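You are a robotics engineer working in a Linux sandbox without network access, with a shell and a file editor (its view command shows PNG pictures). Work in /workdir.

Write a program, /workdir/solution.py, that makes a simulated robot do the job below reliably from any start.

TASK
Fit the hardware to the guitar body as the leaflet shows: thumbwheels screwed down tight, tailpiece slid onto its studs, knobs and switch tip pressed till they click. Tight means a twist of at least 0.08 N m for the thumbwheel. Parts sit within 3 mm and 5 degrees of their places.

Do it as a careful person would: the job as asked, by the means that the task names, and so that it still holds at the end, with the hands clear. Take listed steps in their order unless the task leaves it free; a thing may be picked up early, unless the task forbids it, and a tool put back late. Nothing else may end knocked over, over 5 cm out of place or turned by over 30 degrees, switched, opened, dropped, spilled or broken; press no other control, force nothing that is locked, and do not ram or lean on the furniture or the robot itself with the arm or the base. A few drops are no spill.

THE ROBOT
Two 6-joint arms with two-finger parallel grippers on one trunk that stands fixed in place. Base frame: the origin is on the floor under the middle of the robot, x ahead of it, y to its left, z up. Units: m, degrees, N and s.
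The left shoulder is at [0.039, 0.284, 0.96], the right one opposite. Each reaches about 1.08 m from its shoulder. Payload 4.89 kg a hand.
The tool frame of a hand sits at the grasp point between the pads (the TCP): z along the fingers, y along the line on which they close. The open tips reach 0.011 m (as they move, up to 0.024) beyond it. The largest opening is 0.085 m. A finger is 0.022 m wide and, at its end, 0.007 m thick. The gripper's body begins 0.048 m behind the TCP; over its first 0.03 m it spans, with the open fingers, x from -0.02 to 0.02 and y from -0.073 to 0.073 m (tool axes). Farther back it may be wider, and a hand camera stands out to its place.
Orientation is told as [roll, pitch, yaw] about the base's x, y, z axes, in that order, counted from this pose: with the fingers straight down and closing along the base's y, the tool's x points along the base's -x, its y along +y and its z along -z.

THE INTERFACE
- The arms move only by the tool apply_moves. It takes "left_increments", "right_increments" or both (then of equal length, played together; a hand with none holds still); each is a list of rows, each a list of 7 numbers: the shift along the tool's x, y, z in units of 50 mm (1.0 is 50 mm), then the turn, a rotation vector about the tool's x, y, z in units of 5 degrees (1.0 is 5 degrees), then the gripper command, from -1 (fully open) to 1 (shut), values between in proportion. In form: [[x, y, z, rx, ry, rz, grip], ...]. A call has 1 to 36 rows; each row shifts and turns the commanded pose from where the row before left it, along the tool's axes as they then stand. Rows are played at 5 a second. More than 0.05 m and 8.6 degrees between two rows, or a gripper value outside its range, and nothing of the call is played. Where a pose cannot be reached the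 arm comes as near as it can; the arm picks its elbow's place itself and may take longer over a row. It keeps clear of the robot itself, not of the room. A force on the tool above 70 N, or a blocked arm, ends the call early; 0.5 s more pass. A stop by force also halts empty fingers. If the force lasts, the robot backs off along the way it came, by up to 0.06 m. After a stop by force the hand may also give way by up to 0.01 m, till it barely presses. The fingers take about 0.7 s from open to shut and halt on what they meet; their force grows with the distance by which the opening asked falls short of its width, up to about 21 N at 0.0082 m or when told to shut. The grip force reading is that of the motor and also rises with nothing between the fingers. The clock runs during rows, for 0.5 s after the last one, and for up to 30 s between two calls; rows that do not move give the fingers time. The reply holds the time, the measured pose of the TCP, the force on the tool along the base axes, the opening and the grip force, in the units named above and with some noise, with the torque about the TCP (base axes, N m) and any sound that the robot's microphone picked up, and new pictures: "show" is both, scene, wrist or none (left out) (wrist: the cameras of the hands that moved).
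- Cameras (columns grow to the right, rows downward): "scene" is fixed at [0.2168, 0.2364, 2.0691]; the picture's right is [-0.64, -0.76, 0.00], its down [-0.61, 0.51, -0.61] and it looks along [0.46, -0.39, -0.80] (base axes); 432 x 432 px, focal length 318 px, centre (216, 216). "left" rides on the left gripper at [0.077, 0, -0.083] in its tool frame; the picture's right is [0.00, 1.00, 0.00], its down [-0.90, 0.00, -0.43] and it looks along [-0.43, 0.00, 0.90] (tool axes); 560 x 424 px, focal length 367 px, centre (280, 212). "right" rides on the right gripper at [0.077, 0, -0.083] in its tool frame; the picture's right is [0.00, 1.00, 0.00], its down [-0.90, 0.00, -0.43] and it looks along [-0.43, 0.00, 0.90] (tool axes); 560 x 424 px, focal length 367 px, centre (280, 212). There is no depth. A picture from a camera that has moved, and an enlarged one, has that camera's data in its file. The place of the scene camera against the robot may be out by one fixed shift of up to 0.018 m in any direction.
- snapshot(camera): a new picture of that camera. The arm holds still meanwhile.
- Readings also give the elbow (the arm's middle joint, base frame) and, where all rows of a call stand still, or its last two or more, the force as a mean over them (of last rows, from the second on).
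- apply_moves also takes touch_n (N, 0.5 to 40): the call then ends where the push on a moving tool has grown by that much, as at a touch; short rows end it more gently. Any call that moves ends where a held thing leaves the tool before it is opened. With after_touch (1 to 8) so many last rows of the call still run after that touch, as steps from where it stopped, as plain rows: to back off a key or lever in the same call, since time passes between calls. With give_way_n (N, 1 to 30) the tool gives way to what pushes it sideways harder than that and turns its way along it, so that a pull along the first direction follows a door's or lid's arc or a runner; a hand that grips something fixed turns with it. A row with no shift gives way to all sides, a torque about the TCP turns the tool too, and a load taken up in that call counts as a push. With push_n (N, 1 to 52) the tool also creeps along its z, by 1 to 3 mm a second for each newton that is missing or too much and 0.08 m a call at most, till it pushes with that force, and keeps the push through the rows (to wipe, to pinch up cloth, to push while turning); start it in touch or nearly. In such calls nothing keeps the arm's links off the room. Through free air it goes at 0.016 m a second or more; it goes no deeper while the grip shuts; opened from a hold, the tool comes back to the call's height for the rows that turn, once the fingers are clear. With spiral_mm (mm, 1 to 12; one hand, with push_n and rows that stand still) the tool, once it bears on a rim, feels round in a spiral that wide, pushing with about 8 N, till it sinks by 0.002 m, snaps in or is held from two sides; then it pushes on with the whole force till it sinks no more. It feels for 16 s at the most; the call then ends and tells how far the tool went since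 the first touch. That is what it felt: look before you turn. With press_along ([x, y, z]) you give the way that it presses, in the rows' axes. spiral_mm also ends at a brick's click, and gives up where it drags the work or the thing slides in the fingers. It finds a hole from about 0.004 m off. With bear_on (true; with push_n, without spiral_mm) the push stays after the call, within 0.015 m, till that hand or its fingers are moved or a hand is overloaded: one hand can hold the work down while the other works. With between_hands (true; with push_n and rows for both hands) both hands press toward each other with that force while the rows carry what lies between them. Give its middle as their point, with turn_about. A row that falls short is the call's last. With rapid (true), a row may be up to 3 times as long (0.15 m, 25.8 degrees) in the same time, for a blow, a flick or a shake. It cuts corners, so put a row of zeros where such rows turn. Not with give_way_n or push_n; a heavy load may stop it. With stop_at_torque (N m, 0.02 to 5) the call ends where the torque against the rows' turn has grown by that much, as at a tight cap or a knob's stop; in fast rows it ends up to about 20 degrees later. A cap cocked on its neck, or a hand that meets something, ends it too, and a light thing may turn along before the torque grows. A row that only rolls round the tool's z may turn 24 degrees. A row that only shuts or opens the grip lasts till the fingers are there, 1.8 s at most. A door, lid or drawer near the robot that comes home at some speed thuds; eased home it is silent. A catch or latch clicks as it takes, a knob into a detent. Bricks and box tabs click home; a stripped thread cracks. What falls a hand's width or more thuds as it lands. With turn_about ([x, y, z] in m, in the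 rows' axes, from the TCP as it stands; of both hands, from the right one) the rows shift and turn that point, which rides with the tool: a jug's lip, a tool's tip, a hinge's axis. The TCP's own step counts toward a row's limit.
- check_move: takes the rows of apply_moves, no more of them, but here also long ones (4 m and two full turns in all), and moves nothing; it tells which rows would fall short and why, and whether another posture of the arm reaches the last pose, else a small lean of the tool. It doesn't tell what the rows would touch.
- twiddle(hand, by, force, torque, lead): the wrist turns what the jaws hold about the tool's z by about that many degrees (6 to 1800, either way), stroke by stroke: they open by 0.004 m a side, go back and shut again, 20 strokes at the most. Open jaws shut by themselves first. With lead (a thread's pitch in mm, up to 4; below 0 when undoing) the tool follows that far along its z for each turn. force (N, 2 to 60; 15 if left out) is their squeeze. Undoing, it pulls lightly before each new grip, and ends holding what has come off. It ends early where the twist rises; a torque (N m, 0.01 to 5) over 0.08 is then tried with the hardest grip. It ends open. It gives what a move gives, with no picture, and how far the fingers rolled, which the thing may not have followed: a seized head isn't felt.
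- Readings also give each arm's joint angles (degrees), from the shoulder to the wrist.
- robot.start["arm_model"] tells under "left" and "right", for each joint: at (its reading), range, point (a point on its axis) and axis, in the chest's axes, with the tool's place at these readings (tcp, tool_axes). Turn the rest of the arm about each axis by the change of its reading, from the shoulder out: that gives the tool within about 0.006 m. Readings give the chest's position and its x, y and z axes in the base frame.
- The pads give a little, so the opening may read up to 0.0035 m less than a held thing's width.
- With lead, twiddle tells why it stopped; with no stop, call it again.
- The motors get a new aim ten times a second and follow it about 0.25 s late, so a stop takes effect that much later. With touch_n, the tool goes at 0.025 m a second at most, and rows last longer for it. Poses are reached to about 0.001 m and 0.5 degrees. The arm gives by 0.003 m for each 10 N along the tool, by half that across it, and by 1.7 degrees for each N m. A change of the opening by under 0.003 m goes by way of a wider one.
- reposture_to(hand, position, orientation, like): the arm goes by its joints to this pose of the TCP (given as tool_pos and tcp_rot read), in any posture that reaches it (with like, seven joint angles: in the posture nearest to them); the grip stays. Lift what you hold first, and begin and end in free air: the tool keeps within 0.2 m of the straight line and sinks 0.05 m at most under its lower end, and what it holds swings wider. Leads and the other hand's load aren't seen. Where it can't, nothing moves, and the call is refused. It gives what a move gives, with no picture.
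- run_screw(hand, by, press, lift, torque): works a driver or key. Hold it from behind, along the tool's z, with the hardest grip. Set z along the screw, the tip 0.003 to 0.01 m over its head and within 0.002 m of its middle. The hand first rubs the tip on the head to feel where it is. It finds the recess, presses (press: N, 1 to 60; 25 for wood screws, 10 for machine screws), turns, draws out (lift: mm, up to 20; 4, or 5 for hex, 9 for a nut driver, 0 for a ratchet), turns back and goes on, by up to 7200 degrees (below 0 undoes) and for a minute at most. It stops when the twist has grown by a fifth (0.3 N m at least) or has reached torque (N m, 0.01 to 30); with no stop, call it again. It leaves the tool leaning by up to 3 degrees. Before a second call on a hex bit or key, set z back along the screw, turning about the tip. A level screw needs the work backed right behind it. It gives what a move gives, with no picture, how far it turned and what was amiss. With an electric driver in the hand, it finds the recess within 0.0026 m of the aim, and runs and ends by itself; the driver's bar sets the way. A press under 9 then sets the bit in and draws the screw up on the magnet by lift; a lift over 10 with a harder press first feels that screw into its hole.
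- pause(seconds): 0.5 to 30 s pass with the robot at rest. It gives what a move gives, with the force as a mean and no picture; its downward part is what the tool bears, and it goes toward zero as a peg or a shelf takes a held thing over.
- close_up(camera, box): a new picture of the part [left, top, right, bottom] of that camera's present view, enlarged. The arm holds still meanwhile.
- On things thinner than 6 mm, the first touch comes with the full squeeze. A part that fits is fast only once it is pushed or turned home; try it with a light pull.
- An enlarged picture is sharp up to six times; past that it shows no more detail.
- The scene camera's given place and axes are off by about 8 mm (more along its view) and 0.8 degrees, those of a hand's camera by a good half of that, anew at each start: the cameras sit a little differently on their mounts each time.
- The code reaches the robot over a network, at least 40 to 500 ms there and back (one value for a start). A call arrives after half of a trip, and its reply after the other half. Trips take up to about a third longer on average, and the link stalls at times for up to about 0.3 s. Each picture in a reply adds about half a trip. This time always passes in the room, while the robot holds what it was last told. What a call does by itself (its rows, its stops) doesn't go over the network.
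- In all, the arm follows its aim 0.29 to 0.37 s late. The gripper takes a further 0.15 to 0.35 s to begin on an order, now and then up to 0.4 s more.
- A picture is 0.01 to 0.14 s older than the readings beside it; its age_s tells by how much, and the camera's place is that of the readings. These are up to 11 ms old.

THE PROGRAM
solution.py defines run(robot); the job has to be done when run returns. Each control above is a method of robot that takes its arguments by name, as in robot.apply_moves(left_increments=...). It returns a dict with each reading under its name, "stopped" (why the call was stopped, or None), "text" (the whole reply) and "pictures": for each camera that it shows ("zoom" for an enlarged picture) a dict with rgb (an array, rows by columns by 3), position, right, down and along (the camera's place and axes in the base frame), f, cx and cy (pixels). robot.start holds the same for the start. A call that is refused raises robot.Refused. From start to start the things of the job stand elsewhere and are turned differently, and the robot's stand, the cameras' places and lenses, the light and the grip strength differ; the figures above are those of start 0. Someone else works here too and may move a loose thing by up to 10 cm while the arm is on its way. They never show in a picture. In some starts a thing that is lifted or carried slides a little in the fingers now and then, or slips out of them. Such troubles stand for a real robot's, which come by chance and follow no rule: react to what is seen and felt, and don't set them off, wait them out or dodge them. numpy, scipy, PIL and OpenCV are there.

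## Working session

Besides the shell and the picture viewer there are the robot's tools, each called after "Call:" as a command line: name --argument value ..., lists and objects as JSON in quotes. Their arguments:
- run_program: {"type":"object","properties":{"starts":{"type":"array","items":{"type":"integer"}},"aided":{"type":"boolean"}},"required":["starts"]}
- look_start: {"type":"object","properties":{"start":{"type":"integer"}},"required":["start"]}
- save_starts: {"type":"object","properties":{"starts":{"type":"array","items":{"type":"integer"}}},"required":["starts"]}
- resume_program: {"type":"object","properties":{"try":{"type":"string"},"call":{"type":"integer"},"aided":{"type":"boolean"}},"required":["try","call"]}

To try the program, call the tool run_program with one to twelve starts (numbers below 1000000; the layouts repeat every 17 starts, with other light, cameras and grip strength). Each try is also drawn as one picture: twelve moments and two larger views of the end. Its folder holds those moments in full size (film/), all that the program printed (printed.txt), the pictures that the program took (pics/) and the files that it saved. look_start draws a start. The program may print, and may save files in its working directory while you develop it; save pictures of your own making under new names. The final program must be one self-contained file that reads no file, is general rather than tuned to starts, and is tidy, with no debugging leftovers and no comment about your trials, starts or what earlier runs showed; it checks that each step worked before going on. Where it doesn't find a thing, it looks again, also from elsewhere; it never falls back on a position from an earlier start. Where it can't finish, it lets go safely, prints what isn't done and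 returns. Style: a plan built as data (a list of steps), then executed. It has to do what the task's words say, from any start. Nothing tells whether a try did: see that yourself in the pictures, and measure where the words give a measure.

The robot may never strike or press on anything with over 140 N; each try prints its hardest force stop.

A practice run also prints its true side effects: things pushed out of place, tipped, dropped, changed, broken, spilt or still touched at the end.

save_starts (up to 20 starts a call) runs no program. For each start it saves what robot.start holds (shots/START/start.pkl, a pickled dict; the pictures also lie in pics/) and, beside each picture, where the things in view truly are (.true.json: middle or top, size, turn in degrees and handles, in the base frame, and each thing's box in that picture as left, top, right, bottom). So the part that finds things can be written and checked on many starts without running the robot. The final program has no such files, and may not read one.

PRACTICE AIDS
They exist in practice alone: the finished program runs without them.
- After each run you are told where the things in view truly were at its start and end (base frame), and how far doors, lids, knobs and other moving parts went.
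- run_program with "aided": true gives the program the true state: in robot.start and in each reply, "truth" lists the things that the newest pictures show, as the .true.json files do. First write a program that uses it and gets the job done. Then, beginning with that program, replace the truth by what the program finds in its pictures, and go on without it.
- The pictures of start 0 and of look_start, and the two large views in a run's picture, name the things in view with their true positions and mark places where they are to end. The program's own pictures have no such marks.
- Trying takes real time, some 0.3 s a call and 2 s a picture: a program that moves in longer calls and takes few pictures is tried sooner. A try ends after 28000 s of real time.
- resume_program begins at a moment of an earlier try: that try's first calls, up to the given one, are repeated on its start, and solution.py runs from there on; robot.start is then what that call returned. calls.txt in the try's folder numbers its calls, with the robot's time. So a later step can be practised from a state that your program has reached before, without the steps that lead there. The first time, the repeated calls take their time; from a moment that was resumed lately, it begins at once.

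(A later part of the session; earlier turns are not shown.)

Call:
run_program --starts '[85,86,87,88]'

```text
start 85: the program ran to its end; ended at 1494 s after 604 calls; force stops 0; side effects: none; picture: runs/027_start85/film.png
truly, at the start (base frame, m): cream pickup middle [0.721, 0.448, 0.767], turned 128.0 degrees; black pickup middle [0.694, 0.312, 0.753], turned -168.0 degrees; silver pickup middle [0.857, 0.344, 0.767], turned -112.0 degrees; saddle bridge middle [0.985, -0.287, 0.764], turned -136.0 degrees; tailpiece middle [0.702, -0.309, 0.747], turned -4.0 degrees; thumbwheel middle [0.755, -0.205, 0.765], turned -90.0 degrees; thumbwheel middle [0.755, -0.275, 0.765], turned -90.0 degrees; dome knob middle [0.791, -0.369, 0.749], turned -171.0 degrees; dome knob middle [0.821, -0.186, 0.763], turned 157.0 degrees; switch tip middle [0.733, -0.169, 0.763], turned -152.0 degrees
truly, at the end (base frame, m): cream pickup middle [0.934, -0.04, 0.795], turned -90.0 degrees; black pickup middle [0.935, 0.008, 0.795], turned -90.0 degrees; silver pickup middle [0.935, 0.056, 0.795], turned -89.0 degrees; saddle bridge middle [0.935, 0.118, 0.814], turned -90.0 degrees; tailpiece middle [0.934, 0.168, 0.804], turned -90.0 degrees; thumbwheel middle [0.898, 0.118, 0.804], turned -60.0 degrees; thumbwheel middle [0.972, 0.118, 0.804], turned -45.0 degrees; dome knob middle [0.837, 0.2, 0.809], turned 124.0 degrees; dome knob middle [0.83, 0.135, 0.809], turned -112.0 degrees; switch tip middle [1.025, -0.06, 0.812], turned -65.0 degrees
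near thumbwheel: bears a twist of 0.15 N m
far thumbwheel: bears a twist of 0.24 N m
bridge: the bridge has moved
All the hardware is fitted.

start 86: the program ran to its end; ended at 1518 s after 557 calls; force stops 0; side effects: none; picture: runs/027_start86/film.png
truly, at the start (base frame, m): cream pickup middle [0.731, 0.399, 0.753], turned -135.0 degrees; black pickup middle [0.641, 0.22, 0.753], turned -177.0 degrees; silver pickup middle [0.773, 0.258, 0.767], turned -28.0 degrees; saddle bridge middle [0.917, -0.387, 0.761], turned 112.0 degrees; tailpiece middle [0.862, -0.461, 0.749], turned -80.0 degrees; thumbwheel middle [0.705, -0.305, 0.765], turned -90.0 degrees; thumbwheel middle [0.705, -0.375, 0.765], turned -90.0 degrees; dome knob middle [0.926, -0.299, 0.763], turned 20.0 degrees; dome knob middle [0.765, -0.331, 0.763], turned 18.0 degrees; switch tip middle [0.685, -0.133, 0.763], turned -76.0 degrees; blue kit board middle [0.855, -0.04, 0.753], turned -90.0 degrees; guitar body middle [0.885, -0.035, 0.786], turned -90.0 degrees
truly, at the end (base frame, m): cream pickup middle [0.885, -0.14, 0.795], turned -90.0 degrees; black pickup middle [0.885, -0.093, 0.795], turned -90.0 degrees; silver pickup middle [0.885, -0.043, 0.795], turned 90.0 degrees; saddle bridge middle [0.885, 0.018, 0.814], turned 90.0 degrees; tailpiece middle [0.885, 0.068, 0.804], turned -90.0 degrees; thumbwheel middle [0.848, 0.018, 0.804], turned -30.0 degrees; thumbwheel middle [0.922, 0.018, 0.804], turned -16.0 degrees; dome knob middle [0.78, 0.035, 0.809], turned 97.0 degrees; dome knob middle [0.787, 0.1, 0.809], turned 92.0 degrees
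near thumbwheel: bears a twist of 0.16 N m
far thumbwheel: bears a twist of 0.19 N m
All the hardware is fitted.

start 87: the program ran to its end; ended at 1412 s after 590 calls; force stops 0; side effects: none; picture: runs/027_start87/film.png
truly, at the start (base frame, m): cream pickup middle [0.802, 0.366, 0.767], turned -78.0 degrees; black pickup middle [0.69, 0.452, 0.767], turned -4.0 degrees; silver pickup middle [0.653, 0.284, 0.762], turned 161.0 degrees; saddle bridge middle [0.786, -0.27, 0.761], turned 180.0 degrees; tailpiece middle [0.98, -0.25, 0.761], turned 7.0 degrees; thumbwheel middle [0.705, -0.205, 0.765], turned -90.0 degrees; thumbwheel middle [0.705, -0.275, 0.765], turned -90.0 degrees; dome knob middle [0.653, -0.344, 0.749], turned -93.0 degrees; dome knob middle [0.676, -0.08, 0.763], turned -148.0 degrees; switch tip middle [0.687, 0.093, 0.763], turned -120.0 degrees; guitar body middle [0.885, 0.065, 0.786], turned -90.0 degrees; blue kit board middle [0.855, 0.06, 0.753], turned -90.0 degrees
truly, at the end (base frame, m): cream pickup middle [0.885, -0.04, 0.795], turned -90.0 degrees; black pickup middle [0.885, 0.008, 0.795], turned 90.0 degrees; silver pickup middle [0.884, 0.057, 0.795], turned -90.0 degrees; saddle bridge middle [0.885, 0.118, 0.814], turned 90.0 degrees; tailpiece middle [0.885, 0.168, 0.804], turned -90.0 degrees; thumbwheel middle [0.848, 0.118, 0.804], turned -59.0 degrees; thumbwheel middle [0.922, 0.118, 0.804], turned -31.0 degrees; dome knob middle [0.787, 0.2, 0.809], turned -59.0 degrees; dome knob middle [0.78, 0.135, 0.809], turned -103.0 degrees; switch tip middle [0.975, -0.06, 0.812], turned -23.0 degrees
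near thumbwheel: bears a twist of 0.17 N m
far thumbwheel: bears a twist of 0.21 N m
tailpiece: the tailpiece did not slide on
silver pickup: the pickup has moved
All the hardware is fitted.

start 88: the program ran to its end; ended at 1486 s after 679 calls; force stops 0; side effects: none; picture: runs/027_start88/film.png
truly, at the start (base frame, m): cream pickup middle [0.621, 0.374, 0.767], turned 55.0 degrees; black pickup middle [0.728, 0.476, 0.762], turned -131.0 degrees; silver pickup middle [0.785, 0.357, 0.767], turned -112.0 degrees; saddle bridge middle [0.887, -0.234, 0.761], turned 131.0 degrees; tailpiece middle [0.589, -0.04, 0.747], turned 179.0 degrees; thumbwheel middle [0.655, -0.205, 0.765], turned -90.0 degrees; thumbwheel middle [0.655, -0.275, 0.765], turned -90.0 degrees; dome knob middle [0.593, -0.337, 0.749], turned -44.0 degrees; dome knob middle [0.651, -0.359, 0.75], turned -5.0 degrees; switch tip middle [0.582, -0.297, 0.749], turned 135.0 degrees; guitar body middle [0.835, 0.065, 0.786], turned -90.0 degrees; blue kit board middle [0.805, 0.06, 0.753], turned -90.0 degrees
truly, at the end (base frame, m): cream pickup middle [0.835, -0.04, 0.795], turned 90.0 degrees; black pickup middle [0.834, 0.009, 0.795], turned -90.0 degrees; silver pickup middle [0.835, 0.057, 0.795], turned -90.0 degrees; saddle bridge middle [0.836, 0.119, 0.814], turned 90.0 degrees; tailpiece middle [0.834, 0.168, 0.804], turned -90.0 degrees; thumbwheel middle [0.798, 0.118, 0.804], turned -43.0 degrees; thumbwheel middle [0.872, 0.118, 0.804], turned -39.0 degrees; dome knob middle [0.73, 0.135, 0.809], turned 0.0 degrees; dome knob middle [0.737, 0.2, 0.809], turned -8.0 degrees
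near thumbwheel: bears a twist of 0.14 N m
near thumbwheel: bears a twist of 0.17 N m
far thumbwheel: bears a twist of 0.14 N m
far thumbwheel: bears a twist of 0.13 N m
second knob: the knob slipped out
second knob: the knob slipped out
second knob: the knob is not where it was
All the hardware is fitted.
```

```bash
cd /workdir && cmp solution.py w/solution_v8.py && cmp solution.py runs/027_start85/solution.py && echo "solution.py is the build of run 027"; python - <<'E'
import cv2,glob,numpy as np
def sheet(items,out):
    rows=[]
    for run,s in items:
        fs=sorted(glob.glob(f'/workdir/runs/{run}_start{s}/pics/*.png'),key=lambda f:int(f.split('/')[-1].split('_')[0]))
        wide=[f for f in fs if 'zoom' not in f][-4:]
        ims=[np.clip(255*(cv2.resize(cv2.imread(f),(380,288))/255.)**0.7,0,255).astype(np.uint8) for f in wide]
        r=np.hstack(ims); cv2.putText(r,str(s),(5,25),0,0.9,(0,255,0),2); rows.append(r)
    cv2.imwrite(out,np.vstack(rows))
sheet([('027',86),('027',88),('026',96),('026',97),('026',98)],'w/f1.png')
sheet([('026',99),('026',100),('026',101),('026',91),('026',94)],'w/f2.png')
E
```

```text
solution.py is the build of run 027
```

View /workdir/w/f1.png

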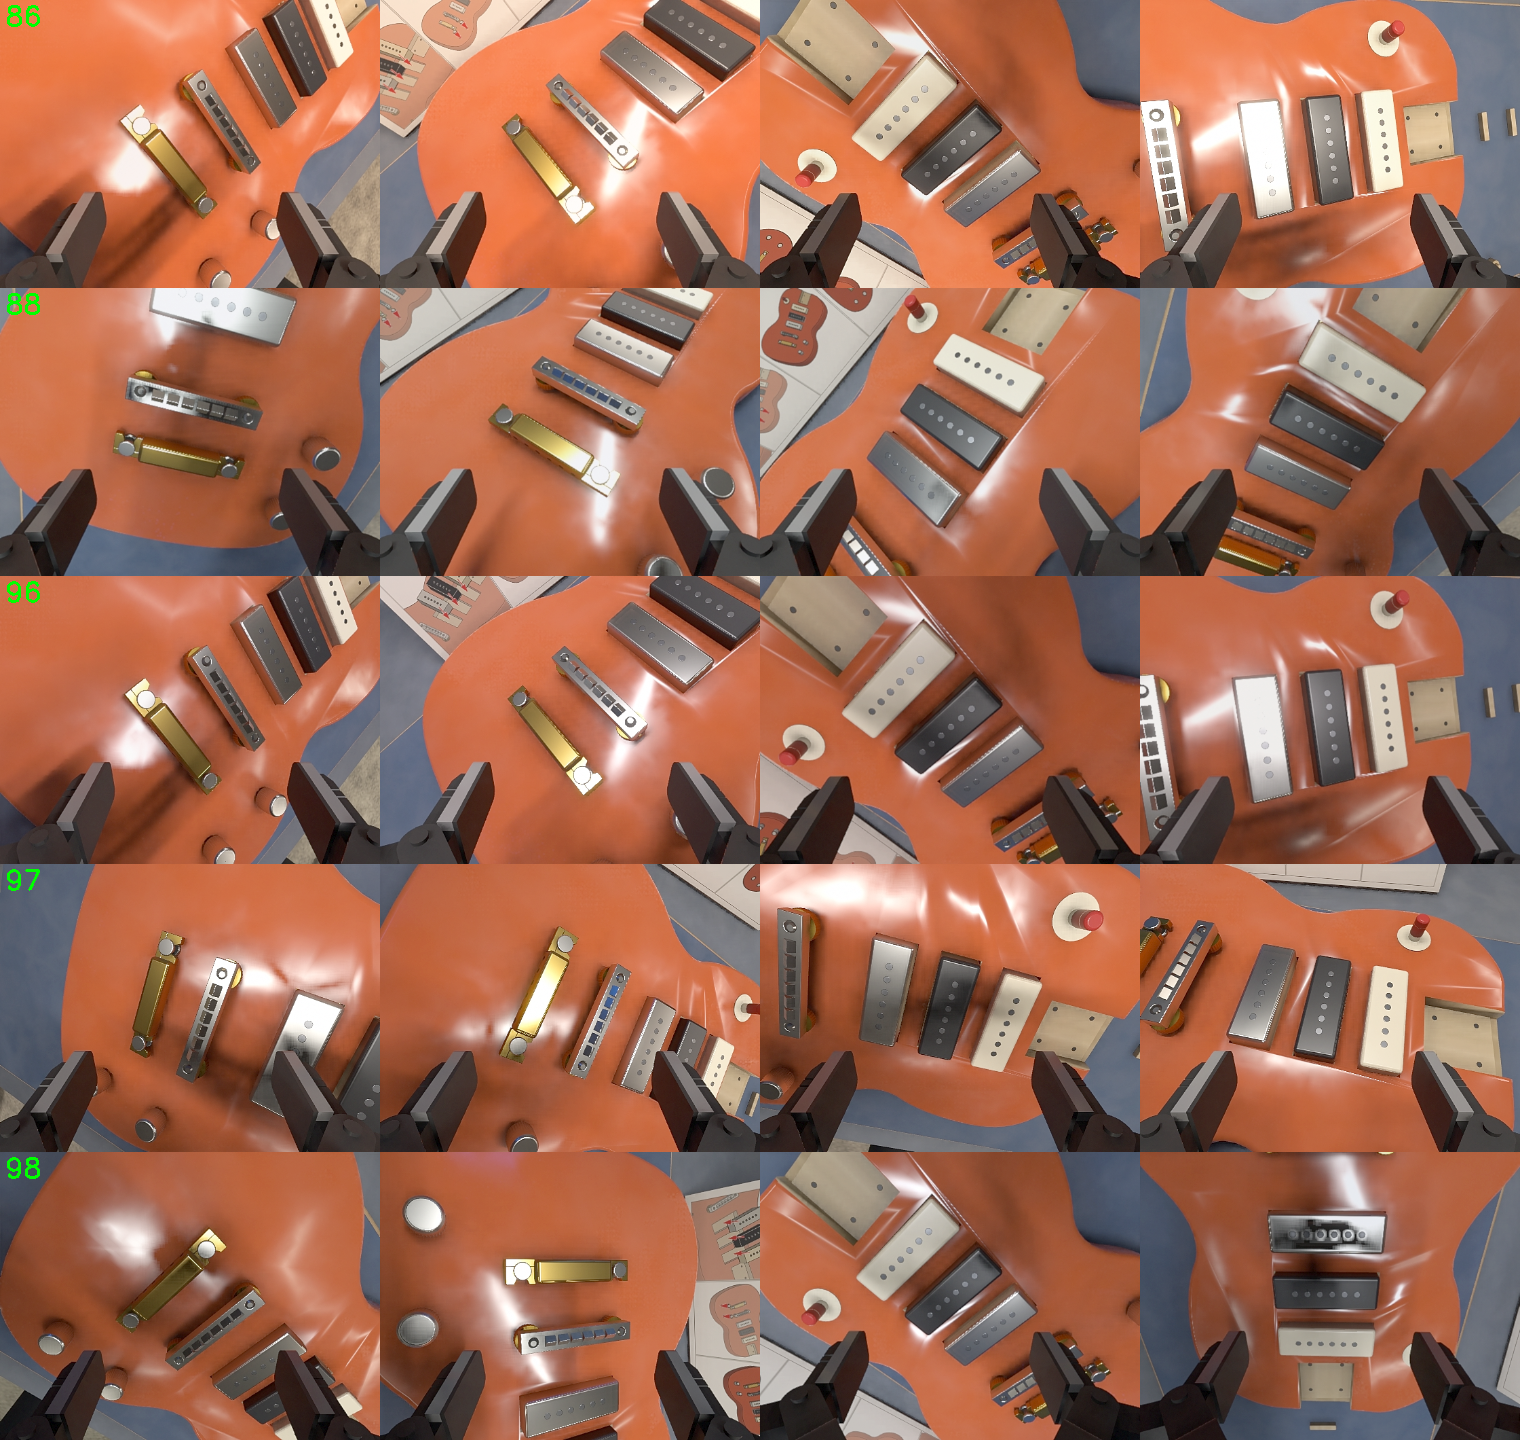

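View /workdir/w/f2.png

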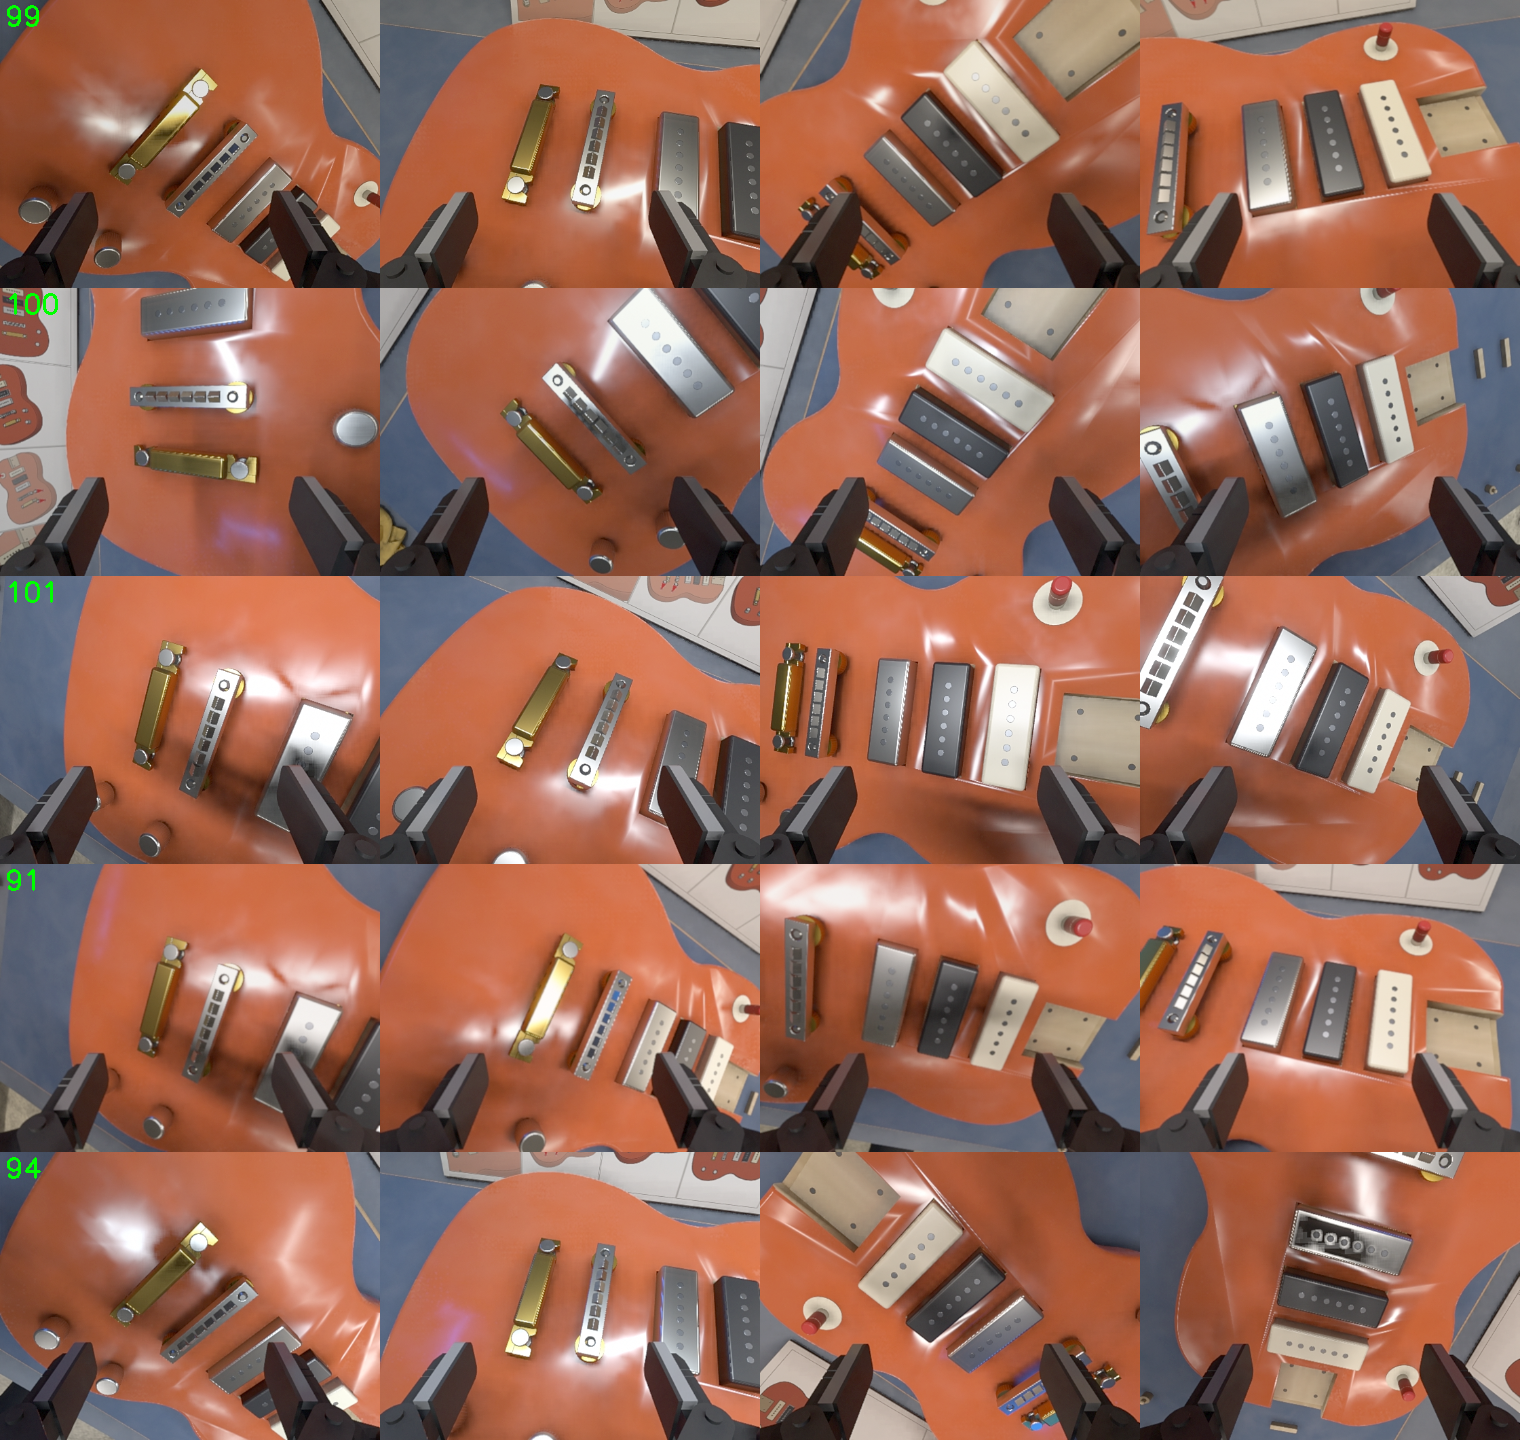

